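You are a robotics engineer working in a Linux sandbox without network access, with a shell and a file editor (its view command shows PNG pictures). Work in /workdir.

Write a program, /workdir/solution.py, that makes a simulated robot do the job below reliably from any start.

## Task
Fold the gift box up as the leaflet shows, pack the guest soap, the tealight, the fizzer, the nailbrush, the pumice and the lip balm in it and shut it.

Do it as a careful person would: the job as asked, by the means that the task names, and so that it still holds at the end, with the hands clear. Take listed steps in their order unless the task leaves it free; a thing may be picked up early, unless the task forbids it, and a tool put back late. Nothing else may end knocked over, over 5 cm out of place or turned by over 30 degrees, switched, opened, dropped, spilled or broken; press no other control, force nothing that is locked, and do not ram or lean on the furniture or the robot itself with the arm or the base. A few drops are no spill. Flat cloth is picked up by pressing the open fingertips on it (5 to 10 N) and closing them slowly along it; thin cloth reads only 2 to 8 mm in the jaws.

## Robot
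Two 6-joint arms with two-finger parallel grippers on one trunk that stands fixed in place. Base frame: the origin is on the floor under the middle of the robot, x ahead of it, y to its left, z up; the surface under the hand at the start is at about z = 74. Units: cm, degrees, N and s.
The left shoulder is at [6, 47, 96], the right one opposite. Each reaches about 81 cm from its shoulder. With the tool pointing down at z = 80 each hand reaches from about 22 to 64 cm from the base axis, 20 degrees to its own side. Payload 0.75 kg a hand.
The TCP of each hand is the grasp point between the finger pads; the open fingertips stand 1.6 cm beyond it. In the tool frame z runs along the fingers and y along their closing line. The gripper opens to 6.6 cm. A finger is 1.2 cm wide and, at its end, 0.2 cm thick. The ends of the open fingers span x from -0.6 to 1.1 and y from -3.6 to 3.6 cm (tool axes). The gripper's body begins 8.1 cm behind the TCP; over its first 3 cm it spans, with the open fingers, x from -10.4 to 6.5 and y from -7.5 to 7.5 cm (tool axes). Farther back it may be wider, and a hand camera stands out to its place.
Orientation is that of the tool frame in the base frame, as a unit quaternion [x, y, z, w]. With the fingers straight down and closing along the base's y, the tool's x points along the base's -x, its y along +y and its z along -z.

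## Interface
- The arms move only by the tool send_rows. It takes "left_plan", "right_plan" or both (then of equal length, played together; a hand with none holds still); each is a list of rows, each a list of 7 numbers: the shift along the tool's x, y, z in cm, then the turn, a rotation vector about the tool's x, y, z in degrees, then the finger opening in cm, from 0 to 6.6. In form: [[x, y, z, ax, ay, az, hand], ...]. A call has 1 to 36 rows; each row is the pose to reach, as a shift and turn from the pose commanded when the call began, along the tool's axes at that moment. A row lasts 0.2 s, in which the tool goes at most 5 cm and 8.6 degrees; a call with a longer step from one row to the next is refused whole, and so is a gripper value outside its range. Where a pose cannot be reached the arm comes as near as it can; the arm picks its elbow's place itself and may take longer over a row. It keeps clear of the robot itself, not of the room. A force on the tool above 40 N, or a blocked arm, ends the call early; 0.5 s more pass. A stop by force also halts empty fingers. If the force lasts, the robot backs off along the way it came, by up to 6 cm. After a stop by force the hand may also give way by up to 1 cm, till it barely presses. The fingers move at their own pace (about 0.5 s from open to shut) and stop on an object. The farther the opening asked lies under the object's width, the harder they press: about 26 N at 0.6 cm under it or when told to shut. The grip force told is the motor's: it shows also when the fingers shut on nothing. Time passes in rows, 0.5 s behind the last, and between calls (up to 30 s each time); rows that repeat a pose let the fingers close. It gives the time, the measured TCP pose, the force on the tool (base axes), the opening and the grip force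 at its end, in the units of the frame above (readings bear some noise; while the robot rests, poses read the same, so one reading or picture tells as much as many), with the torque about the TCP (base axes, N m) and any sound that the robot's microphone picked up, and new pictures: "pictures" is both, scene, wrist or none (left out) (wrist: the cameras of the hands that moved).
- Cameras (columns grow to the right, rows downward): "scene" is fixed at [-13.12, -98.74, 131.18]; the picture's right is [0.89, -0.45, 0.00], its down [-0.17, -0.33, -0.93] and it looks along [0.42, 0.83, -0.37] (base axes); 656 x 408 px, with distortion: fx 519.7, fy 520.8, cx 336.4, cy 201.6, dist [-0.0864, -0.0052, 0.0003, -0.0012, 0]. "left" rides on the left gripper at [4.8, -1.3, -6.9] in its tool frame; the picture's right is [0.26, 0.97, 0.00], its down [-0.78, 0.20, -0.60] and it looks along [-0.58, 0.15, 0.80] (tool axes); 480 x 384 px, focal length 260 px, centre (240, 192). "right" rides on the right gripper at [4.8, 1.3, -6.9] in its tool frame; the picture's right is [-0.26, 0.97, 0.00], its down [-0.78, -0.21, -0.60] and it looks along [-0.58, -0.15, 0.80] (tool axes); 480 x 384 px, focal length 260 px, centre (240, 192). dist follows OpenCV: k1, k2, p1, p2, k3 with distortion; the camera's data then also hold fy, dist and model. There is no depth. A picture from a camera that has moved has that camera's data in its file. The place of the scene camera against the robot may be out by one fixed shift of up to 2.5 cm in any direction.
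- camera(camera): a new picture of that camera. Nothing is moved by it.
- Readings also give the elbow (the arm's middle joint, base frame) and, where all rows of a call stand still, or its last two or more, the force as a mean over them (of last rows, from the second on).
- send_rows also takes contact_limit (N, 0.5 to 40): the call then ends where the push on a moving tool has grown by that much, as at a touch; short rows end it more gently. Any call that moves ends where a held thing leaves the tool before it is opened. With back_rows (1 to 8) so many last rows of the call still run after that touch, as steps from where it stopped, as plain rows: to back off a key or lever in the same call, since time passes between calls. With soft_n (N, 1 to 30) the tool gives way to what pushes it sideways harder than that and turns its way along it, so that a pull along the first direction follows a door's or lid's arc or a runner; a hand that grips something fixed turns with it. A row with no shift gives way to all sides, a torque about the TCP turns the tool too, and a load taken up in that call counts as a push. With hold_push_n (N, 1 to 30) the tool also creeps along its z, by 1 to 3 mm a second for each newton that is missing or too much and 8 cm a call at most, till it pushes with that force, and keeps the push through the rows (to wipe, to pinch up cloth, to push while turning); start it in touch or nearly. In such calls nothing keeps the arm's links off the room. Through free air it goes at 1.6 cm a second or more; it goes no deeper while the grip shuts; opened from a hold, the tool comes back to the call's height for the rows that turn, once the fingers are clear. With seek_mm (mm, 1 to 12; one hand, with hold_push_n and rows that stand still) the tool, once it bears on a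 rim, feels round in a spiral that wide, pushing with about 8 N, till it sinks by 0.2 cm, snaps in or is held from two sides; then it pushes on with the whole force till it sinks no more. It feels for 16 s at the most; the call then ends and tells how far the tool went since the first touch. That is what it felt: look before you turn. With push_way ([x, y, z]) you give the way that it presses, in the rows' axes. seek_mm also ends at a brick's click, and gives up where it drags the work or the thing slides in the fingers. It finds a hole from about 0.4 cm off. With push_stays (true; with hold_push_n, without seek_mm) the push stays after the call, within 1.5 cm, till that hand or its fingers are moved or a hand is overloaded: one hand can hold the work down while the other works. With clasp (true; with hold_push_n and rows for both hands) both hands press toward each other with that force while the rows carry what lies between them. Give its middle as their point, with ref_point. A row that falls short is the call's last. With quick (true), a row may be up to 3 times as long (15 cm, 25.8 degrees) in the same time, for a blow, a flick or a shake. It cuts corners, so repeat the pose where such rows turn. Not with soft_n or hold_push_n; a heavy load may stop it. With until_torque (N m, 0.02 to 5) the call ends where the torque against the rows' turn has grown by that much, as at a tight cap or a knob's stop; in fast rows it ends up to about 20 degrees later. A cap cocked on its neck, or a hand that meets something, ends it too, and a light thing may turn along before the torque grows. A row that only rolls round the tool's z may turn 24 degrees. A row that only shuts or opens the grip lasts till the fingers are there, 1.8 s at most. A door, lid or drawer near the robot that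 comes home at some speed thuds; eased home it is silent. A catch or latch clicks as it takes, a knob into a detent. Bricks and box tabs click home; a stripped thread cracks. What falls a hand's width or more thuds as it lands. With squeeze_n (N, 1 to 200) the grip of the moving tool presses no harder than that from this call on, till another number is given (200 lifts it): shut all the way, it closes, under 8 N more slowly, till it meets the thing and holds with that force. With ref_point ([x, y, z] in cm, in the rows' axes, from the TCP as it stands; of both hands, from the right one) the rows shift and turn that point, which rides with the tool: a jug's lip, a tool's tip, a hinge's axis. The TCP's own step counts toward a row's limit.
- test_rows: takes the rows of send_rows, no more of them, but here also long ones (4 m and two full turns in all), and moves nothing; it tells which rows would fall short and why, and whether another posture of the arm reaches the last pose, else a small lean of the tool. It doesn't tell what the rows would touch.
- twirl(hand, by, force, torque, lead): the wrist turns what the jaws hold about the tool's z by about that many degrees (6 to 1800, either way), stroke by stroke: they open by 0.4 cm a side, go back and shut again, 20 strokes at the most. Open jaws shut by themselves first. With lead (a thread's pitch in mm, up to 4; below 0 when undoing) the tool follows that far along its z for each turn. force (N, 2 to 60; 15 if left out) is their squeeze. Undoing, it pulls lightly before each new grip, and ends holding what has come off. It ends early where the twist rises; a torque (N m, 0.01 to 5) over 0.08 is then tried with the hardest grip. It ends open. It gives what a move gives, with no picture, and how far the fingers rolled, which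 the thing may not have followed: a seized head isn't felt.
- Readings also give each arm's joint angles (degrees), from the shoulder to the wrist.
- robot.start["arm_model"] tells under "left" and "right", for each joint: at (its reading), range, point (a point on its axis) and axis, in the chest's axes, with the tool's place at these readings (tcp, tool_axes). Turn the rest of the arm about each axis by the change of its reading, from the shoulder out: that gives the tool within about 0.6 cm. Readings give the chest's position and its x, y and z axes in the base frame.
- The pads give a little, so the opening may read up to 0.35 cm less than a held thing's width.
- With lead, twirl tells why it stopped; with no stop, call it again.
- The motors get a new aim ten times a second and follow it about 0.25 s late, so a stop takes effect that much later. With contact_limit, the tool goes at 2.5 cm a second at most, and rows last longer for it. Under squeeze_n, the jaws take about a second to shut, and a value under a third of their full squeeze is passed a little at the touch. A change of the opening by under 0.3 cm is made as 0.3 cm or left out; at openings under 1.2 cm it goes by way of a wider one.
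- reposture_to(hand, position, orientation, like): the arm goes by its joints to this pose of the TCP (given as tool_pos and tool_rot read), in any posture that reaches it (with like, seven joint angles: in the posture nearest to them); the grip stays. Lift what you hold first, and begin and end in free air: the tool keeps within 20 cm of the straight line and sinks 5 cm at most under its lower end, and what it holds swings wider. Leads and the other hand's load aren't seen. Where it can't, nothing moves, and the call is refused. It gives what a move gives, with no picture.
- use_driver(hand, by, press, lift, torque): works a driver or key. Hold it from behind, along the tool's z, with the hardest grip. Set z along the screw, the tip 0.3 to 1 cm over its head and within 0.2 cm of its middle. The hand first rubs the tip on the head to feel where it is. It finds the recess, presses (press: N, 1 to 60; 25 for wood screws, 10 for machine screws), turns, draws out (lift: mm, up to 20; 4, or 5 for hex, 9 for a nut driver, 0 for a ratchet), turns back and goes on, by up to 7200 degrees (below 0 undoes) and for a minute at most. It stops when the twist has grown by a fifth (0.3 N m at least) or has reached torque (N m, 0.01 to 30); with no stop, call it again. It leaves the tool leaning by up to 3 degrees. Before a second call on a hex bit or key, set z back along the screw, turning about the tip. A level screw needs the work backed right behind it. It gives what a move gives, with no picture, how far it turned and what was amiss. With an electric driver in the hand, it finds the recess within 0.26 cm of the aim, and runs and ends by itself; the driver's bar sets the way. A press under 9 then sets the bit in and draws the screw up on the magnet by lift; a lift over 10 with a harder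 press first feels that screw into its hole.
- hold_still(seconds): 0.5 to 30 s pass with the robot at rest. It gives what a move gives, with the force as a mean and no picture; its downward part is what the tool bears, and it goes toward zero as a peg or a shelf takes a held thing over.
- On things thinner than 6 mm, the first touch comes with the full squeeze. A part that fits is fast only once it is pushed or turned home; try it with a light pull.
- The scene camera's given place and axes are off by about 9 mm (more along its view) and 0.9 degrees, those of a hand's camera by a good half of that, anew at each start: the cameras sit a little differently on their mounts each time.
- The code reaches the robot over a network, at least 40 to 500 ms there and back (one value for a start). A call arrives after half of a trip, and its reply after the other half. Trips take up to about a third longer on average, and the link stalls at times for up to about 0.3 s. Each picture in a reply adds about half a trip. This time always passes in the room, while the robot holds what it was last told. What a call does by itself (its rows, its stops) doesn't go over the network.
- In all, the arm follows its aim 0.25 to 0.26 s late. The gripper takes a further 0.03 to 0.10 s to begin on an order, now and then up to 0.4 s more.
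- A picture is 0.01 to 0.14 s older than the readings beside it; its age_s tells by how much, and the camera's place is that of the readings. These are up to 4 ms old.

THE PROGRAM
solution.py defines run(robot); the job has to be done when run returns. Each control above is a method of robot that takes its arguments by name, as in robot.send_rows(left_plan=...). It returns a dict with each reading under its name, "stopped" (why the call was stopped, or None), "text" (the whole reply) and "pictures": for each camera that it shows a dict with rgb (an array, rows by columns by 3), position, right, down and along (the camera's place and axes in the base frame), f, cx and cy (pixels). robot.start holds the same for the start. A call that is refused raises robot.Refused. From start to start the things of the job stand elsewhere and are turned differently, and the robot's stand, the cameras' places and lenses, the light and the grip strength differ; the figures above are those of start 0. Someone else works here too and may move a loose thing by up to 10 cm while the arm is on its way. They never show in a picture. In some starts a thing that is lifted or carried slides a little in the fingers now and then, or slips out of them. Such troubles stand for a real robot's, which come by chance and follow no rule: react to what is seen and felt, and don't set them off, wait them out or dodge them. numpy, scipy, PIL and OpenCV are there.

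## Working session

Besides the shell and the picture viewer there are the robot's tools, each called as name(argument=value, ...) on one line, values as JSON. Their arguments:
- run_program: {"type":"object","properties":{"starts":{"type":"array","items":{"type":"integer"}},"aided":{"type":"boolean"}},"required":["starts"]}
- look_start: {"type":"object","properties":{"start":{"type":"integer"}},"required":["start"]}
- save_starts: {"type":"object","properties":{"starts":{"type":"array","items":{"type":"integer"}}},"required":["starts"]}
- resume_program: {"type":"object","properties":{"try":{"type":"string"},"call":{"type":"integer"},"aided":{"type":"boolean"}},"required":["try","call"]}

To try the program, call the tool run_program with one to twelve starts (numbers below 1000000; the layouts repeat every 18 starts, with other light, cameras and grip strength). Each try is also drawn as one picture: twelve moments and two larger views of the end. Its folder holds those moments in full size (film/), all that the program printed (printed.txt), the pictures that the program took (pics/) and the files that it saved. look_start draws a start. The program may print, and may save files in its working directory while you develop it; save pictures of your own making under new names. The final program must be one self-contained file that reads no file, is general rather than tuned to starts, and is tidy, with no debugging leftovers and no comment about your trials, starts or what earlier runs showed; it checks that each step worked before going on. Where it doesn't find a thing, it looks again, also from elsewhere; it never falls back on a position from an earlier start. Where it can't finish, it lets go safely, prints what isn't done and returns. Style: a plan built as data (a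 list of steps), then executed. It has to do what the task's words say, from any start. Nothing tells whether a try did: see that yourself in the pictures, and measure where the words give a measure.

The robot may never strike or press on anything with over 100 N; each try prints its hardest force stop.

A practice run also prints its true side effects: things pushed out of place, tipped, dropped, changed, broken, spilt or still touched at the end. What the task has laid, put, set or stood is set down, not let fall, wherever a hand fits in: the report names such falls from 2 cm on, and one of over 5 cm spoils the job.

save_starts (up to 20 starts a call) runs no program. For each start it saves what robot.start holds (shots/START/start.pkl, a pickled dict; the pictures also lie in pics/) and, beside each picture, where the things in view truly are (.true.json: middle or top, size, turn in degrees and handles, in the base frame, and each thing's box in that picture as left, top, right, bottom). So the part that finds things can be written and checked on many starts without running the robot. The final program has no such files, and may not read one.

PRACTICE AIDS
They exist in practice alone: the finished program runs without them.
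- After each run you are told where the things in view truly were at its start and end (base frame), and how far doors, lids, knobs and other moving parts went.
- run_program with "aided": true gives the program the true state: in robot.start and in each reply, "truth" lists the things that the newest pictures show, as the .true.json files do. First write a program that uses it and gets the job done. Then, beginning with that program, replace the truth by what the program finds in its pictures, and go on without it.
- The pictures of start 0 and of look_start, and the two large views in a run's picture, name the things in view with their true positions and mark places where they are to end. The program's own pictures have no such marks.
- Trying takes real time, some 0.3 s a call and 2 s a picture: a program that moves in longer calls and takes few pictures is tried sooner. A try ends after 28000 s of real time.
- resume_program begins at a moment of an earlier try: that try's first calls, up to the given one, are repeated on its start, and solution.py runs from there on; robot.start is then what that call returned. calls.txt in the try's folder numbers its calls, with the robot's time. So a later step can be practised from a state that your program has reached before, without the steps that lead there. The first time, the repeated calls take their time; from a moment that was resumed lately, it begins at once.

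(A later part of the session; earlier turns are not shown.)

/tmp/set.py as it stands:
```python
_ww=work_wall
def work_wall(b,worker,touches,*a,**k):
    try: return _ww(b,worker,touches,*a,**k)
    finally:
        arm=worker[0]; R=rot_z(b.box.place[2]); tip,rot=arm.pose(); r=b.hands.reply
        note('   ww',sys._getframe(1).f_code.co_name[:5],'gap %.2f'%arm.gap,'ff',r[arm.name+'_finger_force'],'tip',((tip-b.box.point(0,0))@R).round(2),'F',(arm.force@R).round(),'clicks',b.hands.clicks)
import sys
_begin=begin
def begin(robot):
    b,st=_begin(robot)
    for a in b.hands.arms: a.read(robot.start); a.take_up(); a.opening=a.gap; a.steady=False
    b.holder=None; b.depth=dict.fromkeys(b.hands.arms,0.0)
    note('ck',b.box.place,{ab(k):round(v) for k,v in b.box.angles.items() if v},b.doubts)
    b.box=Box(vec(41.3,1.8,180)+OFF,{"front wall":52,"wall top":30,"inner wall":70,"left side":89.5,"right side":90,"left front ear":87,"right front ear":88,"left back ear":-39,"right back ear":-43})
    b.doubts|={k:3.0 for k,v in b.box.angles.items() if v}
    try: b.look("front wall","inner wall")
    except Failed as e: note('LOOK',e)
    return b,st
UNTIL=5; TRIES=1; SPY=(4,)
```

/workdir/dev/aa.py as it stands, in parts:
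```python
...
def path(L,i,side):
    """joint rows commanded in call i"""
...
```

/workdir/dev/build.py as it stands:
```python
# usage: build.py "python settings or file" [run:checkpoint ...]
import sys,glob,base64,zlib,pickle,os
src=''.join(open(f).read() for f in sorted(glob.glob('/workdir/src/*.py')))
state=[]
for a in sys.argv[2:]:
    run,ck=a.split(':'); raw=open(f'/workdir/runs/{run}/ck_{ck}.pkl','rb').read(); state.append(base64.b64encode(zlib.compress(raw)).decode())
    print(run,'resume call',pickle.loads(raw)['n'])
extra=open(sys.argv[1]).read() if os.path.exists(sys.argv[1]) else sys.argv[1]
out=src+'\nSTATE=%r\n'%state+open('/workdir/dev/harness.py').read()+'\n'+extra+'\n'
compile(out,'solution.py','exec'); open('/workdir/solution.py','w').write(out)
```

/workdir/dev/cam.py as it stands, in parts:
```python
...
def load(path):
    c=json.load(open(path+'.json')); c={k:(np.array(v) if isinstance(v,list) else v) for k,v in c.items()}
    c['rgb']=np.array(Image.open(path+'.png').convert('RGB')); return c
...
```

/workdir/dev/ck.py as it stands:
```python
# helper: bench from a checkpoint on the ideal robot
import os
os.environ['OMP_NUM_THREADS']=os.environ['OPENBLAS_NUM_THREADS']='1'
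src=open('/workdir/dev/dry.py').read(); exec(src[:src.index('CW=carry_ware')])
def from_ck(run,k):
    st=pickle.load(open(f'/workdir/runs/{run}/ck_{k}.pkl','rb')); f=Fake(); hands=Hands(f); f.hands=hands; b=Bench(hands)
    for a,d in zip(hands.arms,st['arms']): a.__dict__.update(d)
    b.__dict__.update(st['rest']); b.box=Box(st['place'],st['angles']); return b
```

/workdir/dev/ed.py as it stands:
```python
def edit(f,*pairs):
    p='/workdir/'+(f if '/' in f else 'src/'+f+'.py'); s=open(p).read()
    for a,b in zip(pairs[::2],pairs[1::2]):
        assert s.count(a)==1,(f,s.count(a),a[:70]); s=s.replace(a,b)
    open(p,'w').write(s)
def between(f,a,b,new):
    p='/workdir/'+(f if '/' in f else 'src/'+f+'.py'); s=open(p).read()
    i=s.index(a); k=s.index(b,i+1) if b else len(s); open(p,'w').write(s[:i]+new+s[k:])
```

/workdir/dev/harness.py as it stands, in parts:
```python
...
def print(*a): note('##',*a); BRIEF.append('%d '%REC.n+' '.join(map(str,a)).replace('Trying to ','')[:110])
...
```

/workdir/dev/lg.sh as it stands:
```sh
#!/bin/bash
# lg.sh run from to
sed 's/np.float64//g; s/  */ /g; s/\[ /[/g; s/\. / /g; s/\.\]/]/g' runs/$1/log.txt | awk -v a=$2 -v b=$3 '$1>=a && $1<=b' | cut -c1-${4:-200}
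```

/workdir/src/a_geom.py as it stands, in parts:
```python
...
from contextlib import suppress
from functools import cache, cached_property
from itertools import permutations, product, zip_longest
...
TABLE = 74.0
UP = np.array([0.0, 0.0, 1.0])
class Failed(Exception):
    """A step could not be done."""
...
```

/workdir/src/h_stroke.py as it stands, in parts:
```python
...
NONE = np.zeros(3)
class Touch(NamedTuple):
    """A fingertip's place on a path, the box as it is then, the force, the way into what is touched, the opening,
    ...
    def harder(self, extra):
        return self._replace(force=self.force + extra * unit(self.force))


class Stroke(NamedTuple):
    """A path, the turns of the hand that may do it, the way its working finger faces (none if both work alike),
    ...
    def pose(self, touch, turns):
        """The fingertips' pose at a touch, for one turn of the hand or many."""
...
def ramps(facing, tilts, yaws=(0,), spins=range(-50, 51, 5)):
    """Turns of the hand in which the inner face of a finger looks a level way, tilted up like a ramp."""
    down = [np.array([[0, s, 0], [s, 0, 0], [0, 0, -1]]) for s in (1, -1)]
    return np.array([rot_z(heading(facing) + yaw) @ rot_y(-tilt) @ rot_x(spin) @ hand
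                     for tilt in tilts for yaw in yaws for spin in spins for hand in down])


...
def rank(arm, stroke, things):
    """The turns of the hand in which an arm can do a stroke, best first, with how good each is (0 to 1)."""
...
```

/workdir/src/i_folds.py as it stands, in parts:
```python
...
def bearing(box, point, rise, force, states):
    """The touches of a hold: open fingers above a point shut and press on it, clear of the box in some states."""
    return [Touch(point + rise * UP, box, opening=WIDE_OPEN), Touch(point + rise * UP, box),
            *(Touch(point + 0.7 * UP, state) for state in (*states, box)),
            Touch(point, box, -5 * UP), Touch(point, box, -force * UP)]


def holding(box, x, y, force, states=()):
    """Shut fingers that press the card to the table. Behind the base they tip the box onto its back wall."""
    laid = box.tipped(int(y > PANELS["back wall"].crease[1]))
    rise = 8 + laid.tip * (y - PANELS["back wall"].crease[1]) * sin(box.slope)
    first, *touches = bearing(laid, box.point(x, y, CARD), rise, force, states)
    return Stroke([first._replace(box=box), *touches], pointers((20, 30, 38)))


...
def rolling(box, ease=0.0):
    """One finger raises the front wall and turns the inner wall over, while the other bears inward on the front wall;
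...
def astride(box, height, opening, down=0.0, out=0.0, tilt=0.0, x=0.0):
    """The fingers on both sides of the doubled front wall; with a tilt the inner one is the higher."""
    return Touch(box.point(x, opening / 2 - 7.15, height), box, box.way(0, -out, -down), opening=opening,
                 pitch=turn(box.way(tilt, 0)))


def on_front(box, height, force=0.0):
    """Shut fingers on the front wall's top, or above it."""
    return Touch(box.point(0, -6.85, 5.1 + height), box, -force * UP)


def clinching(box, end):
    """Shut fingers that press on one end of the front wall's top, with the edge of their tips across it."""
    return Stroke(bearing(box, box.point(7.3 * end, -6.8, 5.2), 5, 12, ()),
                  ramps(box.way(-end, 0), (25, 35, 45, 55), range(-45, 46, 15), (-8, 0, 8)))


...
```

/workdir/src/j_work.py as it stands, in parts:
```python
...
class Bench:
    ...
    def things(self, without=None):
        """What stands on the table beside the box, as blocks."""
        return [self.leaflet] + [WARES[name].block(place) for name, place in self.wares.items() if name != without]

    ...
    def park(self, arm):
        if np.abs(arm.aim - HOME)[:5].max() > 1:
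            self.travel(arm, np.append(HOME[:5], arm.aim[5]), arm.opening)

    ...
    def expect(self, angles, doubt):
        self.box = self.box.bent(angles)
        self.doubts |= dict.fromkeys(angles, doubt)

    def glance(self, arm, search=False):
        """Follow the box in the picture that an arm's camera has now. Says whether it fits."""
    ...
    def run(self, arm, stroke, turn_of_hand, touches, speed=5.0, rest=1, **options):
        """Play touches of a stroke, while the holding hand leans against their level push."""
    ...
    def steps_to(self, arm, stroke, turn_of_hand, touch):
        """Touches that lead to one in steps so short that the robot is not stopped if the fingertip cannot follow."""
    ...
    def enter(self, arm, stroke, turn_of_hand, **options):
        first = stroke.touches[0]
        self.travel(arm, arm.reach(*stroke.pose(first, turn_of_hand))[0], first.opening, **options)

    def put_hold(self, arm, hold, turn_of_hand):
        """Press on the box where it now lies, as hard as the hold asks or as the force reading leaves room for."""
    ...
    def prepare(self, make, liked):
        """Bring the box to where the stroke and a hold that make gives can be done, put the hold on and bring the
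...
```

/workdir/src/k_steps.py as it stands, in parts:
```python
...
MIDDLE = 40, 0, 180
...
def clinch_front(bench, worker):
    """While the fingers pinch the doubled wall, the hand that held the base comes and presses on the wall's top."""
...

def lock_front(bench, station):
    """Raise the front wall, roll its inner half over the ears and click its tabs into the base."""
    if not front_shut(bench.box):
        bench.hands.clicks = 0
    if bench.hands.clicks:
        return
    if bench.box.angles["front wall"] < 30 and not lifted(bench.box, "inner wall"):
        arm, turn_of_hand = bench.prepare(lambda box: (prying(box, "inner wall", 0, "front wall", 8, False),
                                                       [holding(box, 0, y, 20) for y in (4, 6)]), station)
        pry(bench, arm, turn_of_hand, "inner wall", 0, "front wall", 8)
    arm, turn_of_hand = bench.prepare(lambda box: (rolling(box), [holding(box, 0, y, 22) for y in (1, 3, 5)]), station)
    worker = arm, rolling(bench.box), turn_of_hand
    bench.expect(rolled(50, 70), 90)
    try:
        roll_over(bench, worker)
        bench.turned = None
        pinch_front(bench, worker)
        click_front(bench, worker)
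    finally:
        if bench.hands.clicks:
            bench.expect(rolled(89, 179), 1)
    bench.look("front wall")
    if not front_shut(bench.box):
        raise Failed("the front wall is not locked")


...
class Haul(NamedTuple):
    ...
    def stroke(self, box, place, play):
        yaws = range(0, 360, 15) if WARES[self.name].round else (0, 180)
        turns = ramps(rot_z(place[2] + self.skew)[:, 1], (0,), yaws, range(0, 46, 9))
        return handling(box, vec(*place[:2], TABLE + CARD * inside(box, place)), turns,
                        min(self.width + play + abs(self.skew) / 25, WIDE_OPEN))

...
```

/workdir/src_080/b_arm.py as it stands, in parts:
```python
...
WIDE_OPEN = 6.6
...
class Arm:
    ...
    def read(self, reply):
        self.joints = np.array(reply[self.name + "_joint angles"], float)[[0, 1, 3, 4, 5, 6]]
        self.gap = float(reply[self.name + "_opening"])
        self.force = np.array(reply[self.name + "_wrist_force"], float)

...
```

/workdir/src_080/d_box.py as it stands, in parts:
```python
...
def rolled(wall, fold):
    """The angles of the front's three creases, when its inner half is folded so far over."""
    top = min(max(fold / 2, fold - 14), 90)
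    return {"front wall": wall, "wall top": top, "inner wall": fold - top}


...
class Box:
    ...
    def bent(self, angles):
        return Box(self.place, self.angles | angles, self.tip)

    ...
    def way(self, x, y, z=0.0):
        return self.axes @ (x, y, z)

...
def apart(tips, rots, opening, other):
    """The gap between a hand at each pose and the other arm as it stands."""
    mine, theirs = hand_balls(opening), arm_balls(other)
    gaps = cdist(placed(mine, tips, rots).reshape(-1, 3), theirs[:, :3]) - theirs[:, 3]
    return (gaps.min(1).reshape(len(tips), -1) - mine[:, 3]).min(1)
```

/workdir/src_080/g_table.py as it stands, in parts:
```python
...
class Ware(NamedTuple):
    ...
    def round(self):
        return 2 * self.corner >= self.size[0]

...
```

```bash
cd /workdir; dev/lg.sh 089_start157 160 999 200 | grep -v miss | cut -c1-190 | tail -62
```

```text
160 589 spy FW=85 IW=112 WT=28 box [41.5 1.7 -180.3] l [0.1 -6.3 0.6] F[-8 7 -1] r [-0.4 2.8 0.9] F[1 5 22]
160 589 ww roll_ gap 3.12 ff 23.4 tip [0.17 -6.13 0.58] F [-8 7 -1] clicks 0
161 590 spy FW=86 IW=116 WT=25 box [41.5 1.7 -180.3] l [0.1 -6.3 0.6] F[-10 10 -7] r [-0.4 2.8 0.9] F[2 5 22]
161 590 ww roll_ gap 3.08 ff 22.2 tip [0.18 -6.11 0.59] F [-10 10 -7] clicks 0
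162 591 spy WT=24 box [41.5 1.8 -180.3] l [0.2 -6.2 0.5] F[-12 13 -7] r [-0.4 2.9 0.9] F[2 4 22]
162 591 ww roll_ gap 3.08 ff 22.0 tip [0.22 -6.16 0.55] F [-12 13 -7] clicks 0
163 593 spy FW=87 IW=121 WT=20 box [41.4 1.8 -180.3] l [0.2 -6.3 0.5] F[-9 15 -5] r [-0.4 2.9 0.8] F[1 0 19]
163 593 ww pinch gap 3.00 ff 19.9 tip [0.33 -6.22 0.51] F [-9 15 -5] clicks 0
164 597 spy FW=90 IW=136 LS=90 WT=14 box [41.2 2.4 -179.3] l [0.1 -6.4 0.6] F[8 -8 2] r [-0.4 3 0.8] F[-6 -8 16]
164 597 ww pinch gap 2.50 ff 23.5 tip [0.6 -6.89 0.56] F [8 -8 2] clicks 0
165 600 spy FW=91 IW=120 RS=91 WT=60 box [41.3 2.2 178.7] l [0.1 -7.2 0.5] F[12 -12 6] r [-0.5 3 0.8] F[-3 -6 20]
165 600 ww pinch gap 0.85 ff 25.2 tip [0.24 -7.57 0.52] F [12 -13 6] clicks 0
166 602 spy FW=90 IW=116 WT=53 box [41.3 2.2 178.7] l [0.1 -6.9 1.8] F[-2 -0 -6] r [-0.5 2.9 0.9] F[-1 -2 21]
166 602 ww click gap 1.62 ff 1.3 tip [0.23 -7.28 1.76] F [-2 -0 -6] clicks 0
167 605 spy FW=91 IW=120 RBE=-43 WT=59 box [41.3 2.1 178.7] l [0.1 -7.2 1.8] F[-7 6 -6] r [-0.4 2.9 0.9] F[-2 -1 22]
167 605 ww click gap 0.85 ff 16.7 tip [0.23 -7.48 1.81] F [-7 6 -6] clicks 0
168 607 spy IW=119 WT=60 box [41.3 2.1 178.7] l [0 -7.3 1.8] F[1 -3 16] r [-0.4 2.9 0.9] F[-2 -2 20]
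168 607 ww click gap 0.85 ff 16.0 tip [0.16 -7.53 1.76] F [1 -3 16] clicks 0
169 608 spy WT=61 box [41.3 2.1 178.7] l [0.1 -7.3 1.6] F[2 -5 18] r [-0.4 2.9 0.9] F[-2 -2 20]
169 608 ww click gap 0.85 ff 16.5 tip [0.21 -7.58 1.63] F [2 -5 18] clicks 0
170 610 spy box [41.3 2.1 178.7] l [0.1 -7.3 0.8] F[-2 1 14] r [-0.4 2.9 0.9] F[-0 -2 20]
170 610 ww click gap 0.90 ff 12.4 tip [0.24 -7.54 0.78] F [-2 1 14] clicks 0
171 611 spy box [41.3 2.1 178.7] l [0.2 -7.3 0.7] F[-3 3 -11] r [-0.4 2.9 0.9] F[-0 -1 22]
171 611 ww click gap 0.85 ff 11.6 tip [0.33 -7.52 0.73] F [-3 3 -11] clicks 0
172 612 spy FW=90 IW=116 WT=52 box [41.3 2.1 178.7] l [0.2 -6.9 1.8] F[-3 3 -8] r [-0.5 3 0.9] F[-1 -1 22]
172 612 ww click gap 1.65 ff 2.3 tip [0.28 -7.15 1.81] F [-3 3 -8] clicks 0
173 615 spy FW=91 IW=121 WT=59 box [41.3 2.1 178.7] l [0.1 -7.3 1.9] F[-5 4 -8] r [-0.5 3 0.9] F[-1 -0 22]
173 615 ww click gap 0.82 ff 19.5 tip [0.21 -7.51 1.85] F [-5 4 -8] clicks 0
174 616 spy IW=120 WT=60 box [41.3 2.1 178.7] l [0 -7.2 1.9] F[1 -1 16] r [-0.5 3 0.9] F[-1 -2 21]
174 616 ww click gap 0.82 ff 18.7 tip [0.17 -7.45 1.85] F [1 -1 16] clicks 0
175 618 spy IW=119 box [41.3 2.1 178.7] l [0 -7.2 1.9] F[2 -2 20] r [-0.5 3 0.9] F[-2 -1 20]
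175 618 ww click gap 0.82 ff 19.2 tip [0.17 -7.45 1.85] F [2 -2 20] clicks 0
176 619 spy WT=61 box [41.3 2.1 178.7] l [0 -7.2 1.6] F[3 -5 22] r [-0.5 3 0.9] F[-2 -2 22]
176 619 ww click gap 0.85 ff 19.3 tip [0.16 -7.44 1.59] F [3 -5 22] clicks 0
177 621 spy box [41.3 2.1 178.7] l [0 -7.2 1.6] F[-1 -0 -2] r [-0.5 3 0.9] F[-0 -0 23]
177 621 ww click gap 0.85 ff 19.3 tip [0.16 -7.44 1.59] F [-1 -0 -2] clicks 0
178 622 spy FW=90 IW=116 WT=55 box [41.3 2.1 178.7] l [0 -7 1.8] F[-1 2 -7] r [-0.5 3 0.9] F[-1 -1 21]
178 622 ww click gap 1.45 ff 1.4 tip [0.16 -7.21 1.82] F [-1 2 -7] clicks 0
179 624 spy FW=91 IW=121 WT=59 box [41.4 2 178.7] l [0.1 -7.3 1.8] F[0 -2 -1] r [-0.4 2.9 0.9] F[-0 0 22]
179 624 ww click gap 0.82 ff 24.3 tip [0.1 -7.47 1.81] F [0 -2 -1] clicks 0
180 626 spy IW=120 box [41.4 2 178.7] l [0 -7.3 1.8] F[-3 2 15] r [-0.4 3 0.8] F[-2 -0 21]
180 626 ww click gap 0.82 ff 24.2 tip [0.04 -7.39 1.82] F [-3 2 15] clicks 0
181 627 spy WT=60 box [41.4 2 178.7] l [0.1 -7.3 1.8] F[-1 -1 18] r [-0.3 2.9 0.8] F[-0 -0 21]
181 627 ww click gap 0.82 ff 24.6 tip [0.11 -7.42 1.77] F [-1 -1 18] clicks 0
182 629 spy IW=119 box [41.4 2 178.7] l [0.1 -7.3 1.8] F[1 -2 25] r [-0.3 2.9 0.8] F[-1 -1 21]
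182 629 ww click gap 0.82 ff 24.6 tip [0.11 -7.42 1.77] F [1 -2 25] clicks 0
183 630 spy WT=61 box [41.4 2 178.7] l [0.1 -7.3 1.8] F[7 -8 1] r [-0.4 3 0.8] F[-1 -1 22]
183 630 ww click gap 0.82 ff 24.3 tip [0.11 -7.42 1.77] F [7 -8 1] clicks 0
184 632 spy FW=90 IW=117 WT=53 box [41.4 2 178.7] l [-2 -7 1.7] F[12 -10 2] r [-0.4 3 0.8] F[0 1 22]
184 632 ww clinc gap 1.52 ff 2.5 tip [-1.97 -7.07 1.67] F [12 -10 2] clicks 0
185 634 spy FW=91 IW=121 WT=59 box [41.4 2 178.7] l [-2.1 -7.2 1.7] F[7 -6 3] r [-0.4 3 0.8] F[-1 -1 22]
185 634 ww clinc gap 0.85 ff 11.4 tip [-2.11 -7.3 1.67] F [7 -6 3] clicks 0
186 637 spy IW=120 WT=60 box [41.7 1.7 178.7] l [-2.1 -7.3 1.7] F[5 -4 0] r [0.3 3.2 8.3] F[1 -1 -5]
188 644 !! ['right hand out of reach, approached as far as the arm can: row 25 (row 25: the arm would meet the other arm; short by 1.9 cm and 0.0 degrees)']
188 644 spy IW=119 box [41.9 1.7 179.7] l [-2.1 -7.3 1.7] F[5 -4 1] r [8.6 -7.4 16.5] F[6 14 -1]
188 644 ## Trying to roll the front wall over and lock it: a hand fell short of its path.
189 647 spy FW=52 IW=78 LFE=88 RFE=88 WT=30 box [42 1.8 179.7] l [-1.8 -7.4 8.5] F[-1 0 -6] r [8.7 -7.4 16.5] F[4 12 -0]
191 651 spy box [42 1.8 179.7] l [-1.8 -7.3 8.8] F[-2 1 -5] r [0.5 33.1 34.4] F[-6 -4 4]
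193 654 spy box [42 1.8 179.7] l [1.5 -28.4 34.1] F[-7 4 4] r [0.6 33.2 34.4] F[-7 -3 3]
```

```bash
cd /workdir && cat > dev/t51.py <<'E'
exec(open('/workdir/dev/ck.py').read())
L=pickle.load(open('/workdir/runs/089_start157/log.pkl','rb'))
b=from_ck('082_start157',4); l,r=b.hands.arms
for e in L:
    if e['n'] in (187,188):
        l.read(e['reply']); r.read(e['reply']); l.opening=l.gap
        print(e['n'],r.joints,r.gap,apart(r.pose()[0][None],r.pose()[1][None],r.gap,l),'aim',apart(*[x[None] for x in r.pose(e['arms']['right']['aim'])],6.6,l),r.pose()[0],r.pose(e['arms']['right']['aim'])[0], len(e['kw'].get('right_plan',[])))
        print(l.pose()[0],r.pose()[1].round(2),l.pose()[1].round(2))
E
python dev/t51.py; ls runs/089_start157/pics | tail -14 | tr '\n' ' '
```

```text
187 [ 41.7  37.9  86.3  49.7  39.2 143.1] 0.0 [3.43] aim [3.27] [41.42 -1.42 82.46] [41.42 -1.33 82.62] 0
[44.    8.96 75.63] [[ 0.64  0.77 -0.01]
 [ 0.61 -0.51  0.61]
 [ 0.47 -0.4  -0.79]] [[-1.    0.    0.08]
 [ 0.    1.    0.  ]
 [-0.08  0.   -1.  ]]
188 [ 71.1  39.3  65.1 -27.2  51.1 -41.7] 6.6 [1.74] aim [0.33] [33.39  9.14 90.45] [36.25 10.6  86.3 ] 28
[44.11  8.98 75.68] [[ 0.64 -0.58  0.5 ]
 [-0.76 -0.58  0.3 ]
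 [ 0.11 -0.57 -0.81]] [[-1.   -0.    0.08]
 [-0.    1.    0.  ]
 [-0.08  0.   -1.  ]]
356_scene.json 356_scene.png 357_left.json 357_left.png 357_scene.json 357_scene.png 359_right.json 359_right.png 359_scene.json 359_scene.png 361_left.json 361_left.png 361_scene.json 361_scene.png 
```

```bash
cd /workdir && cp src_080/a_geom.py src_080/h_stroke.py src_080/j_work.py src/ && python - <<'E'
import sys; sys.path.insert(0,'dev')
from ed import *
between('i_folds','def clinching','def rearing','''def clinching(box, end):
    """Shut fingers that press on one end of the front wall's top, with the edge of their tips across it."""
    point, away = box.point(7.3 * end, -6.8, 5.2), box.way(4 * end, 0, 3.5)
    touches = [Touch(point + away, box, opening=WIDE_OPEN), Touch(point + away, box), Touch(point + UP, box),
               Touch(point, box, -12 * UP)]
    return Stroke(touches, ramps(box.way(-end, 0), range(30, 56, 5), range(-45, 46, 15), (-8, 0, 8)), NONE)


''')
between('k_steps','def clinch_front','def click_front','''def clinch_front(bench, worker):
    """While the fingers pinch the doubled wall, the hand that held the base comes and presses on the wall's top."""
    (arm, stroke, turn_of_hand), (other, hold, held) = worker, bench.holder
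    box, near_end = bench.box.bent(rolled(90, 180)), -np.sign(bench.box.way(1, 0)[0])
    loose, firm = (astride(box, 2, opening, x=-3 * near_end) for opening in (1.6, 0.01))
    work_wall(bench, worker, [astride(box, 1.6, 1.6), loose], 5, 2)
    work_wall(bench, worker, [firm], rest=5, squeeze_n=12)
    press = clinching(box, near_end)
    turns, worth = rank(other, press, bench.things())
    for touch in press.touches if len(turns) else ():
        worth = np.minimum(worth, (apart(*press.pose(touch, turns), touch.opening, arm) - 2) / 4)
    if worth.max(initial=0) <= 0:
        return
    turned = turns[worth.argmax()]
    other.steady, arm.steady = False, True
    bench.box, bench.holder = box, (arm, stroke._replace(touches=[firm]), turn_of_hand)
    bench.run(other, hold, held, [hold.touches[-2], hold.touches[-3], hold.touches[1]], 8, 0)
    bench.park(other)
    bench.enter(other, press, turned, picture=True)
    bench.glance(other)
    _, away, near, touch = clinching(bench.box, near_end).touches
    bench.run(other, press, turned, [away, away, away, near], 6, 2)
    for extra in (0, 8, 16):
        for part in bench.steps_to(other, press, turned, touch.harder(extra)) if bench.hands.clicks < 2 else ():
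            bench.run(other, press, turned, [part], 3, 2)
    bench.run(other, press, turned, [near, away], 5)
    bench.park(other)
    arm.steady, bench.holder = False, None


''')
E
cat > dev/t50.py <<'E'
exec(open('/workdir/dev/ck.py').read())
import glob
def one(run):
    try:
        b=from_ck(run,4)
        b.glance=lambda *a,**k:True; b.hands.view=lambda a:None
        b.box=b.box.bent({'front wall':8})
        arm,T=b.prepare(lambda box:(rolling(box),[holding(box,0,y,22) for y in (1,3,5)]),MIDDLE)
        other=b.hands.other(arm); w=arm,rolling(b.box),T
        work_wall(b,w,w[1].touches[1:]); work_wall(b,w,[astride(b.box,1.6,0.01)]); b.expect(rolled(50,70),90)
        gaps=[]; pl=b.hands.play; info=[]
        def play(plans,*a,**k):
            if other in plans: gaps.append(min(apart(*[x[None] for x in other.pose(q)],o,arm)[0] for q,o in plans[other])); info.append(other.pose(plans[other][-1][0])[1][:,2]@b.box.axes)
            return pl(plans,*a,**k)
        b.hands.play=play; b.hands.robot.reply0=b.hands.robot.reply; b.hands.take=lambda r:[a.read(r) for a in b.hands.arms]; b.hands.clicks=0
        clinch_front(b,w)
        return '%s %s %s gaps %s z %s'%(run,b.box.place.round(),arm.name,np.round(gaps,1),info[-2].round(1))
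    except Exception: return run+traceback.format_exc()[-300:]
runs=[p.split('/')[-2] for p in sorted(glob.glob('/workdir/runs/06[3-7]*/ck_4.pkl'))][::3][:14]+['082_start133','082_start157']
with Pool(2) as p:
    for r in p.imap(one,runs): print(r,flush=True)
E
timeout 500 python dev/t50.py; python dev/build.py /tmp/set.py 082_start157:4
```

```text
063_start33 [ 40.   3. 180.] left gaps [3.1 4.1 2.2 3.4 3.6 4.  3.9 3.4 3.5] z [-0.6 -0.2 -0.8]
063_start41 [ 40.   0. 180.] left gaps [1.7 3.8 1.8 2.6 2.8 3.9 3.7 2.6 1.8] z [-0.6 -0.3 -0.8]
063_start48 [40. -3. -2.] right gaps [3.1 4.1 2.1 3.2 3.4 3.6 3.5 3.2 4.1] z [ 0.5 -0.3 -0.8]
063_start57 [ 40.  -0. 180.] left gaps [1.6 3.7 1.8 2.6 2.8 4.  3.8 2.6 3. ] z [-0.6 -0.3 -0.8]
065_start74ecent call last):
  File "/workdir/dev/t50.py", line 17, in one
    return '%s %s %s gaps %s z %s'%(run,b.box.place.round(),arm.name,np.round(gaps,1),info[-2].round(1))
                                                                                      ~~~~^^^^
IndexError: list index out of range

065_start77 [ 41.   0. 180.] left gaps [1.7 3.8 1.4 2.7 2.9 4.3 4.1 2.7 1.6] z [-0.6 -0.2 -0.8]
065_start80 [ 40.   0. 181.] left gaps [-0.1  2.1  1.9  2.6  2.8  4.   3.9  2.6  1.8] z [-0.6 -0.3 -0.8]
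065_start83 [ 45.  -1. 173.] left gaps [0.5 1.6 4.1 2.4 2.8 4.8 5.8 2.4 0.8] z [-0.8 -0.3 -0.6]
067_start86 [ 40.   3. 176.] left gaps [1.3 3.8 1.7 2.6 2.8 3.8 3.6 2.6 2.5] z [-0.6 -0.3 -0.8]
067_start89 [40. -6. 10.] right gaps [2.7 3.6 1.3 2.7 2.9 4.  3.9 2.7 2.5] z [ 0.5 -0.4 -0.8]
067_start92ecent call last):
  File "/workdir/dev/t50.py", line 17, in one
    return '%s %s %s gaps %s z %s'%(run,b.box.place.round(),arm.name,np.round(gaps,1),info[-2].round(1))
                                                                                      ~~~~^^^^
IndexError: list index out of range

067_start95 [ 40.   1. 181.] left gaps [1.7 3.9 1.6 2.6 2.8 3.9 3.7 2.6 1.6] z [-0.6 -0.3 -0.8]
082_start133 [ 42.   0. 180.] left gaps [2.7 3.8 2.3 2.7 2.9 4.4 4.3 2.7 3.6] z [-0.5 -0.4 -0.8]
082_start157 [ 41.   1. 177.] left gaps [2.6 3.8 1.3 2.6 2.9 4.  3.8 2.6 1.7] z [-0.6 -0.2 -0.8]
082_start157 resume call 140
```

```bash
cd /workdir && python - <<'E'
import sys; sys.path.insert(0,'dev')
from ed import *
between('i_folds','def clinching','def rearing','''def clinching(box, end):
    """Shut fingers that come over the tray and press on one end of the front wall's top, their tips' edge across it."""
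    point, away = box.point(7.3 * end, -6.8, 5.2), box.way(2 * end, 10, 5)
    touches = [Touch(point + away, box, opening=WIDE_OPEN), Touch(point + away, box), Touch(point + UP, box),
               Touch(point, box, -12 * UP)]
    return Stroke(touches, ramps(box.way(-end, 0), range(30, 56, 5), range(-45, 46, 15), (-8, 0, 8)), NONE)


''')
edit('k_steps','''    bench.run(other, hold, held, [hold.touches[-2], hold.touches[-3], hold.touches[1]], 8, 0)
    bench.park(other)
    bench.enter(other, press''','''    bench.run(other, hold, held, [hold.touches[-2], hold.touches[-3], Touch(box.point(0, 8, 9), box)], 8, 0)
    bench.enter(other, press''')
E
timeout 500 python dev/t50.py 2>&1 | grep -v "^ \|^$"; python dev/build.py /tmp/set.py 082_start157:4
```

```text
063_start33 [ 40.   3. 180.] left gaps [3.8 6.4 3.8 4.  6.1 6.9 3.8 7.5] z [-0.6 -0.6 -0.6]
063_start41 [ 40.   0. 180.] left gaps [1.7 6.6 3.  3.2 5.3 6.2 3.  6.8] z [-0.6 -0.6 -0.6]
063_start48 [40. -3. -2.] right gaps [3.9 5.6 3.5 3.7 4.5 4.4 3.5 9.1] z [ 0.6 -0.3 -0.8]
063_start57 [ 40.  -0. 180.] left gaps [1.6 6.3 2.7 3.  4.8 5.4 2.7 6.5] z [-0.5 -0.5 -0.6]
065_start74ecent call last):
IndexError: list index out of range
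065_start77 [ 41.   0. 180.] left gaps [1.7 6.6 3.  3.2 5.3 6.2 3.  6.8] z [-0.6 -0.6 -0.6]
065_start80 [ 40.   0. 181.] left gaps [-0.1  6.5  3.   3.2  5.3  6.3  3.   6.8] z [-0.6 -0.6 -0.6]
065_start83 [ 45.  -1. 173.] left gaps [0.7 4.8 2.4 2.8 4.8 5.8 2.4 5.6] z [-0.8 -0.3 -0.6]
067_start86 [ 40.   3. 176.] left gaps [1.3 6.8 2.8 3.  4.7 4.6 2.8 7.9] z [-0.6 -0.4 -0.7]
067_start89 [40. -6. 10.] right gaps [3.9 4.7 2.9 3.1 4.8 4.8 2.9 7.5] z [ 0.6 -0.4 -0.7]
067_start92ecent call last):
IndexError: list index out of range
067_start95 [ 40.   1. 181.] left gaps [1.7 6.6 3.  3.2 5.3 6.2 3.  6.8] z [-0.6 -0.6 -0.6]
082_start133 [ 42.   0. 180.] left gaps [3.1 6.9 3.1 3.4 5.4 6.5 3.1 7.6] z [-0.7 -0.5 -0.6]
082_start157 [ 41.   1. 177.] left gaps [3.  6.9 3.  3.2 5.3 6.2 3.  6.8] z [-0.6 -0.6 -0.6]
082_start157 resume call 140
```

```bash
cd /workdir && sed -i 's/if other in plans: gaps.append/gaps.append(-0+100+apart(*[x[None] for x in other.pose()],0,arm)[0]) if len(gaps)<3 else 0\n            if other in plans: gaps.append/' dev/t50.py && timeout 500 python dev/t50.py 2>&1 | grep -v "^ \|^$" | cut -c1-110
```

```text
063_start33 [ 40.   3. 180.] left gaps [104.9 105.9 105.9   3.8   6.4   3.8   4.    6.1   6.9   3.8   7.5] z [
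063_start41 [ 40.   0. 180.] left gaps [104.  102.9 102.9   1.7   6.6   3.    3.2   5.3   6.2   3.    6.8] z [
063_start48 [40. -3. -2.] right gaps [104.8 106.  106.    3.9   5.6   3.5   3.7   4.5   4.4   3.5   9.1] z [ 0
063_start57 [ 40.  -0. 180.] left gaps [103.8 102.7 102.7   1.6   6.3   2.7   3.    4.8   5.4   2.7   6.5] z [
065_start74ecent call last):
IndexError: list index out of range
065_start77 [ 41.   0. 180.] left gaps [104.  102.9 102.9   1.7   6.6   3.    3.2   5.3   6.2   3.    6.8] z [
065_start80 [ 40.   0. 181.] left gaps [102.6 101.4 101.4  -0.1   6.5   3.    3.2   5.3   6.3   3.    6.8] z [
065_start83 [ 45.  -1. 173.] left gaps [103.5 103.  103.    0.7   4.8   2.4   2.8   4.8   5.8   2.4   5.6] z [
067_start86 [ 40.   3. 176.] left gaps [103.9 102.8 102.8   1.3   6.8   2.8   3.    4.7   4.6   2.8   7.9] z [
067_start89 [40. -6. 10.] right gaps [106.7 106.3 106.3   3.9   4.7   2.9   3.1   4.8   4.8   2.9   7.5] z [ 0
067_start92ecent call last):
IndexError: list index out of range
067_start95 [ 40.   1. 181.] left gaps [104.  103.  103.    1.7   6.6   3.    3.2   5.3   6.2   3.    6.8] z [
082_start133 [ 42.   0. 180.] left gaps [106.  105.9 105.9   3.1   6.9   3.1   3.4   5.4   6.5   3.1   7.6] z 
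082_start157 [ 41.   1. 177.] left gaps [105.9 105.9 105.9   3.    6.9   3.    3.2   5.3   6.2   3.    6.8] z 
```

resume_program(try="081_start157", call=261, aided=true)

```text
start 157: the program ran to its end; ended at 674 s after 59 calls; force stops 0; side effects: none; picture: runs/090_start157/film.png
truly, at the start (base frame, cm): gift box middle [47.9, 3.4, 74.1], turned 160.0 degrees; guest soap middle [40.4, 25.6, 74.9], turned -45.0 degrees; gift box inside top [47.8, 3.2, 74.3], turned 160.0 degrees; tealight middle [42.7, 32.4, 74.8], turned 81.0 degrees; fizzer middle [59.2, 23.1, 74.9], turned 1.0 degrees; nailbrush middle [66.3, -44.6, 74.9], turned 17.0 degrees; pumice middle [68.4, -20.2, 74.9], turned 47.0 degrees; lip balm middle [66.2, -36.1, 74.9], turned 142.0 degrees; gift box right lid wing middle [31.4, -11.2, 74.1], turned to 0.0 degrees (shut 90.0, open 0.0); gift box lid middle [41.3, -14.5, 74.1], turned to -0.0 degrees (shut 90.0, open 0.0); gift box right back ear middle [33.7, -1.8, 74.1], turned to 0.0 degrees (shut 90.0, open 0.0); gift box lid flap middle [38.3, -22.8, 74.1], turned to 0.0 degrees (shut 90.0, open 0.0); gift box back wall middle [44.5, -5.8, 74.1], turned to -0.0 degrees (shut 90.0, open 0.0); gift box right side middle [37.1, 7.3, 74.1], turned to 0.0 degrees (shut 90.0, open 0.0); gift box left lid wing middle [51.1, -18.4, 74.1], turned to 0.0 degrees (shut 90.0, open 0.0); gift box right front ear middle [40.5, 16.7, 74.1], turned to -0.0 degrees (shut 90.0, open 0.0)
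truly, at the end (base frame, cm): gift box middle [39.6, 1.1, 74.2], turned -177.0 degrees; guest soap middle [40.5, 25.5, 74.9], turned -44.0 degrees; gift box inside top [39.6, 0.9, 74.3], turned -177.0 degrees; tealight middle [42.7, 32.4, 74.8], turned 81.0 degrees; fizzer middle [59.2, 23.1, 74.9], turned 1.0 degrees; nailbrush middle [66.3, -44.6, 74.9], turned 17.0 degrees; pumice middle [68.4, -20.2, 74.9], turned 47.0 degrees; lip balm middle [66.2, -36.1, 74.9], turned 142.0 degrees; gift box lid flap middle [41.0, -26.7, 74.2], turned to 0.0 degrees (shut 90.0, open 0.0); gift box wall top middle [39.1, 11.4, 78.2], turned to 29.6 degrees (shut 90.0, open 0.0); gift box inner wall middle [39.2, 9.3, 79.4], turned to 75.1 degrees (shut 90.0, open 0.0); gift box lid middle [40.6, -17.9, 74.1], turned to -0.0 degrees (shut 90.0, open 0.0); gift box right lid wing middle [30.1, -18.8, 74.2], turned to 0.0 degrees (shut 90.0, open 0.0); gift box front wall middle [39.1, 9.9, 76.0], turned to 52.3 degrees (shut 90.0, open 0.0); gift box left lid wing middle [51.1, -17.7, 74.2], turned to 0.1 degrees (shut 90.0, open 0.0); gift box left front ear middle [45.4, 8.6, 76.5], turned to 87.4 degrees (shut 90.0, open 0.0)
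truly, parts that move: gift box right lid wing turns from 90 (shut) to 0 (open) degrees: 0 at the start, 0 to 0 on the way, 0 at the end; gift box lid turns from 90 (shut) to 0 (open) degrees: -0 at the start, -0 to -0 on the way, -0 at the end; gift box right back ear turns from 90 (shut) to 0 (open) degrees: 0 at the start, -43.6 to 0 on the way, -43.5 at the end; gift box lid flap turns from 90 (shut) to 0 (open) degrees: 0 at the start, 0 to 0 on the way, 0 at the end; gift box back wall turns from 90 (shut) to 0 (open) degrees: -0 at the start, -0 to 0.1 on the way, -0 at the end; gift box right side turns from 90 (shut) to 0 (open) degrees: 0 at the start, 0 to 90.9 on the way, 90.9 at the end; gift box left lid wing turns from 90 (shut) to 0 (open) degrees: 0 at the start, 0 to 0.1 on the way, 0.1 at the end; gift box right front ear turns from 90 (shut) to 0 (open) degrees: -0 at the start, -0 to 90 on the way, 88.2 at the end
197 roll the front wall over and lock it: the tabs do not click in.
reached step 4, call 199, t 674, real 314
```

```bash
cd /workdir; dev/lg.sh 090_start157 183 999 200 | grep -v miss | cut -c1-190 | tail -62
```

```text
183 632 spy FW=90 IW=115 WT=55 box [41.4 1.8 -180.3] l [-2.4 -7.1 1.6] F[12 -11 2] r [-0.4 2.9 0.9] F[1 1 22]
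183 632 ww clinc gap 1.52 ff 1.5 tip [-2.34 -7.07 1.62] F [12 -11 2] clicks 0
184 634 spy FW=91 IW=120 WT=59 box [41.4 1.8 -180.3] l [-2.5 -7.3 1.6] F[12 -11 5] r [-0.4 2.9 0.9] F[-0 1 22]
184 634 ww clinc gap 0.82 ff 16.5 tip [-2.45 -7.32 1.62] F [12 -11 5] clicks 0
185 637 spy WT=60 box [41.7 1.7 178.7] l [-2.4 -7.3 1.7] F[4 -4 2] r [0.3 7.9 9 ] F[-9 -6 -5]
187 646 spy box [41.8 1.7 179.7] l [-2.5 -7.2 1.7] F[4 -2 1] r [9.7 3.1 10.1] F[-2 -7 -6]
188 647 spy box [41.8 1.7 179.7] l [-2.5 -7.3 1.7] F[2 -2 2] r [9.7 3.1 10.1] F[-3 -7 -6]
188 647 glance r #3 [(0.91)] FW=89~3 WT=90~4 IW=89~4 err [-0 0.1 -0.3] | BAD WT 90/60 IW 89/120
189 651 spy IW=119 box [41.9 1.7 179.7] l [-2.4 -7.3 1.7] F[2 -2 1] r [7.4 -6.9 6.5] F[2 10 3]
190 653 spy box [41.9 1.7 179.7] l [-2.5 -7.3 1.7] F[2 -1 1] r [7.5 -7.2 5.5] F[1 5 11]
191 654 spy box [41.9 1.7 179.7] l [-2.5 -7.3 1.7] F[2 -2 2] r [7.5 -7.3 5.5] F[-3 -6 12]
192 656 spy WT=61 box [41.9 1.7 179.7] l [-2.5 -7.3 1.7] F[2 -2 1] r [7.5 -7.2 5.4] F[-2 -3 19]
193 658 spy IW=114 WT=65 box [41.9 1.7 179.7] l [-2.4 -7.3 1.6] F[3 -1 2] r [7.7 -7.3 5.4] F[0 -3 28]
194 662 spy FW=90 IW=112 WT=68 box [42 1.6 -180.3] l [-2.4 -7.3 1.7] F[2 -3 1] r [9.5 2.9 10.4] F[-2 -9 -5]
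195 666 spy box [42 1.6 -180.3] l [-2.4 -7.3 1.7] F[1 -3 1] r [0.3 32.6 34.8] F[0 -1 -5]
196 668 spy FW=89 IW=108 WT=54 box [39.9 2.3 -176.3] l [-2.1 -6.7 1.5] F[-9 10 -4] r [0.5 33.3 35 ] F[-2 0 -3]
196 668 ww click gap 2.23 ff 1.4 tip [0.32 -7.29 1.5 ] F [-10 9 -4] clicks 0
197 671 spy FW=52 IW=75 RFE=88 WT=30 box [39.7 0.9 -177.3] l [-2 -8 7.9] F[0 0 -5] r [-0.3 31.9 35 ] F[-1 -0 -3]
197 671 ww click gap 6.60 ff 0.0 tip [0.57 -7.16 7.86] F [0 0 -5] clicks 0
197 671 ## Trying to roll the front wall over and lock it: the tabs do not click in.
199 674 spy box [39.7 0.9 -177.3] l [-2.4 -29.3 34.2] F[-7 5 4] r [-0.3 31.9 35 ] F[-1 -2 -3]
```

```bash
cd /workdir && python - <<'E'
import sys; sys.path.insert(0,'dev')
from ed import *
between('i_folds','def clinching','def rearing','''def clinching(box, end):
    """Shut fingers that come over the tray and press on one end of the front wall's top, their tips' edge across it."""
    point = box.point(7.3 * end, -6.8, 5.2)
    first, second, *touches = bearing(box, point, 5, 31, ())
    return Stroke([touch._replace(point=touch.point + box.way(2 * end, 10)) for touch in (first, second)] + touches,
                  ramps(box.way(-end, 0), range(30, 56, 5), range(-45, 46, 15), (-8, 0, 8)), NONE)


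''')
between('k_steps','def clinch_front','def lock_front','''def press_front(bench, worker, x=0.0):
    """Take the doubled wall ever more firmly and press it down, till both tabs click."""
    arm, at = worker[0], partial(astride, bench.box, x=x)
    for squeeze in (12, 20, 200):
        if bench.hands.clicks < 2:
            work_wall(bench, worker, [at(max(arm.pose()[0][2] - TABLE, 0.8), 1.6), at(2.2, 1.6)], 5, 2)
            work_wall(bench, worker, [at(2.2, 0.01)], rest=5, squeeze_n=squeeze)
            for down in (8, 14, 20):
                if bench.hands.clicks < 2:
                    work_wall(bench, worker, [at(2, 0.01, down)], rest=2)
            work_wall(bench, worker, [at(1.6, 0.01)], 5, 0)


def clinch_front(bench, worker):
    """Pinch the doubled wall a little aside, bring the hold from the base to the wall's top, and press with both hands.
    Gives the pinch's place along the wall."""
    (arm, stroke, turn_of_hand), (other, hold, held) = worker, bench.holder
    box, near_end = bench.box.bent(rolled(90, 180)), -np.sign(bench.box.way(1, 0)[0])
    x = -2.5 * near_end
    work_wall(bench, worker, [astride(box, 1.6, 1.6), astride(box, 2, 1.6, x=x)], 5, 2)
    work_wall(bench, worker, [astride(box, 2, 0.01, x=x)], rest=5, squeeze_n=12)
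    press = clinching(box, near_end)
    turns, worth = rank(other, press, bench.things())
    for touch in press.touches if len(turns) else ():
        worth = np.minimum(worth, (apart(*press.pose(touch, turns), touch.opening, arm) - 2) / 4)
    if worth.max(initial=0) > 0:
        other.steady = False
        bench.box, bench.holder = box, (arm, stroke._replace(touches=[astride(box, 2, 0.01, x=x)]), turn_of_hand)
        bench.run(other, hold, held, [hold.touches[-2], hold.touches[-3], Touch(box.point(0, 8, 9), box)], 8, 0)
        bench.enter(other, press, turns[worth.argmax()], picture=True)
        bench.glance(other)
        bench.put_hold(other, clinching(bench.box, near_end), turns[worth.argmax()])
        press_front(bench, worker, x)
    return x


def click_front(bench, worker):
    """Press the doubled wall down till both tabs click: held in the fingers, with both hands, or from above."""
    press_front(bench, worker)
    x = 0 if bench.hands.clicks else clinch_front(bench, worker)
    box = bench.box
    work_wall(bench, worker, [astride(box, 1.6, 2.4, x=x)], 5, 2, squeeze_n=200)
    work_wall(bench, worker, [astride(box, 4, 4, x=x), astride(box, 8, WIDE_OPEN, x=x)], 5)
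    if bench.hands.clicks == 1 and not x:
        work_wall(bench, worker, [on_front(box, 3), on_front(box, 2)], 5, 3)
        work_wall(bench, worker, [on_front(box, 0, 8), on_front(box, 0, 16)], rest=2)
        work_wall(bench, worker, [on_front(box, 5)], 6)
    if not bench.hands.clicks:
        raise Failed("the tabs do not click in")


''')
edit('a_geom','from functools import cache, cached_property','from functools import cache, cached_property, partial')
E
timeout 500 python dev/t50.py 2>&1 | grep -v "^ \|^$" | cut -c1-140 | head -8; python dev/build.py /tmp/set.py 082_start157:4
```

```text
063_start33 [ 40.   3. 180.] left gaps [104.9 105.9 105.9   3.9   6.3   3.5   3.7   6.5   6.8] z [-0.5 -0.5 -0.7]
063_start41 [ 40.   0. 180.] left gaps [104.  103.  103.    1.9   6.3   2.6   2.9   5.9   6. ] z [-0.5 -0.5 -0.7]
063_start48 [40. -3. -2.] right gaps [104.8 106.  106.    4.    6.4   3.5   3.7   6.5   6.8] z [ 0.5 -0.5 -0.7]
063_start57 [ 40.  -0. 180.] left gaps [103.8 102.9 102.9   1.9   6.3   2.6   2.9   5.9   6.1] z [-0.5 -0.5 -0.7]
065_start74ecent call last):
IndexError: list index out of range
065_start77 [ 41.   0. 180.] left gaps [104.  103.  103.    1.9   6.3   2.6   2.9   5.9   6.1] z [-0.5 -0.5 -0.7]
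065_start80 [ 40.   0. 181.] left gaps [102.6 101.5 101.5   0.2   6.2   2.6   2.9   5.9   6.1] z [-0.5 -0.5 -0.7]
082_start157 resume call 140
```

resume_program(try="081_start157", call=261, aided=true)

```text
start 157: the program ran to its end; ended at 686 s after 67 calls; force stops 0; side effects: none; picture: runs/091_start157/film.png
truly, at the start (base frame, cm): gift box middle [47.9, 3.4, 74.1], turned 160.0 degrees; guest soap middle [40.4, 25.6, 74.9], turned -45.0 degrees; gift box inside top [47.8, 3.2, 74.3], turned 160.0 degrees; tealight middle [42.7, 32.4, 74.8], turned 81.0 degrees; fizzer middle [59.2, 23.1, 74.9], turned 1.0 degrees; nailbrush middle [66.3, -44.6, 74.9], turned 17.0 degrees; pumice middle [68.4, -20.2, 74.9], turned 47.0 degrees; lip balm middle [66.2, -36.1, 74.9], turned 142.0 degrees; gift box right lid wing middle [31.4, -11.2, 74.1], turned to 0.0 degrees (shut 90.0, open 0.0); gift box lid middle [41.3, -14.5, 74.1], turned to -0.0 degrees (shut 90.0, open 0.0); gift box right back ear middle [33.7, -1.8, 74.1], turned to 0.0 degrees (shut 90.0, open 0.0); gift box lid flap middle [38.3, -22.8, 74.1], turned to 0.0 degrees (shut 90.0, open 0.0); gift box back wall middle [44.5, -5.8, 74.1], turned to -0.0 degrees (shut 90.0, open 0.0); gift box right side middle [37.1, 7.3, 74.1], turned to 0.0 degrees (shut 90.0, open 0.0); gift box left lid wing middle [51.1, -18.4, 74.1], turned to 0.0 degrees (shut 90.0, open 0.0); gift box right front ear middle [40.5, 16.7, 74.1], turned to -0.0 degrees (shut 90.0, open 0.0)
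truly, at the end (base frame, cm): gift box middle [46.9, -9.2, 74.2], turned 139.0 degrees; guest soap middle [40.5, 25.5, 74.9], turned -44.0 degrees; gift box inside top [46.8, -9.3, 74.3], turned 139.0 degrees; tealight middle [42.7, 32.4, 74.8], turned 81.0 degrees; fizzer middle [59.2, 23.1, 74.9], turned 1.0 degrees; nailbrush middle [66.3, -44.6, 74.9], turned 17.0 degrees; pumice middle [68.4, -20.2, 74.9], turned 47.0 degrees; lip balm middle [66.2, -36.1, 74.9], turned 142.0 degrees; gift box left back ear middle [49.2, -23.2, 76.5], turned to -39.2 degrees (shut 90.0, open 0.0); gift box left lid wing middle [42.3, -30.7, 74.2], turned to 0.8 degrees (shut 90.0, open 0.0); gift box lid middle [34.5, -23.6, 74.2], turned to 0.1 degrees (shut 90.0, open 0.0); gift box lid flap middle [28.8, -30.3, 74.2], turned to 0.1 degrees (shut 90.0, open 0.0); gift box back wall middle [40.5, -16.6, 74.2], turned to -0.1 degrees (shut 90.0, open 0.0); gift box left side middle [53.8, -15.2, 76.5], turned to 90.5 degrees (shut 90.0, open 0.0); gift box right back ear middle [32.8, -8.9, 76.5], turned to -43.3 degrees (shut 90.0, open 0.0); gift box right lid wing middle [26.4, -17.0, 74.2], turned to -0.0 degrees (shut 90.0, open 0.0)
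truly, parts that move: gift box right lid wing turns from 90 (shut) to 0 (open) degrees: 0 at the start, 0 to 0 on the way, -0 at the end; gift box lid turns from 90 (shut) to 0 (open) degrees: -0 at the start, -0 to 0.1 on the way, 0.1 at the end; gift box right back ear turns from 90 (shut) to 0 (open) degrees: 0 at the start, -43.6 to 0 on the way, -43.3 at the end; gift box lid flap turns from 90 (shut) to 0 (open) degrees: 0 at the start, 0 to 0.1 on the way, 0.1 at the end; gift box back wall turns from 90 (shut) to 0 (open) degrees: -0 at the start, -0.9 to 0.2 on the way, -0.1 at the end; gift box right side turns from 90 (shut) to 0 (open) degrees: 0 at the start, 0 to 91.2 on the way, 91.2 at the end; gift box left lid wing turns from 90 (shut) to 0 (open) degrees: 0 at the start, 0 to 0.8 on the way, 0.8 at the end; gift box right front ear turns from 90 (shut) to 0 (open) degrees: -0 at the start, -0 to 90 on the way, 89.6 at the end
reached step 5, call 207, t 686, real 319
```

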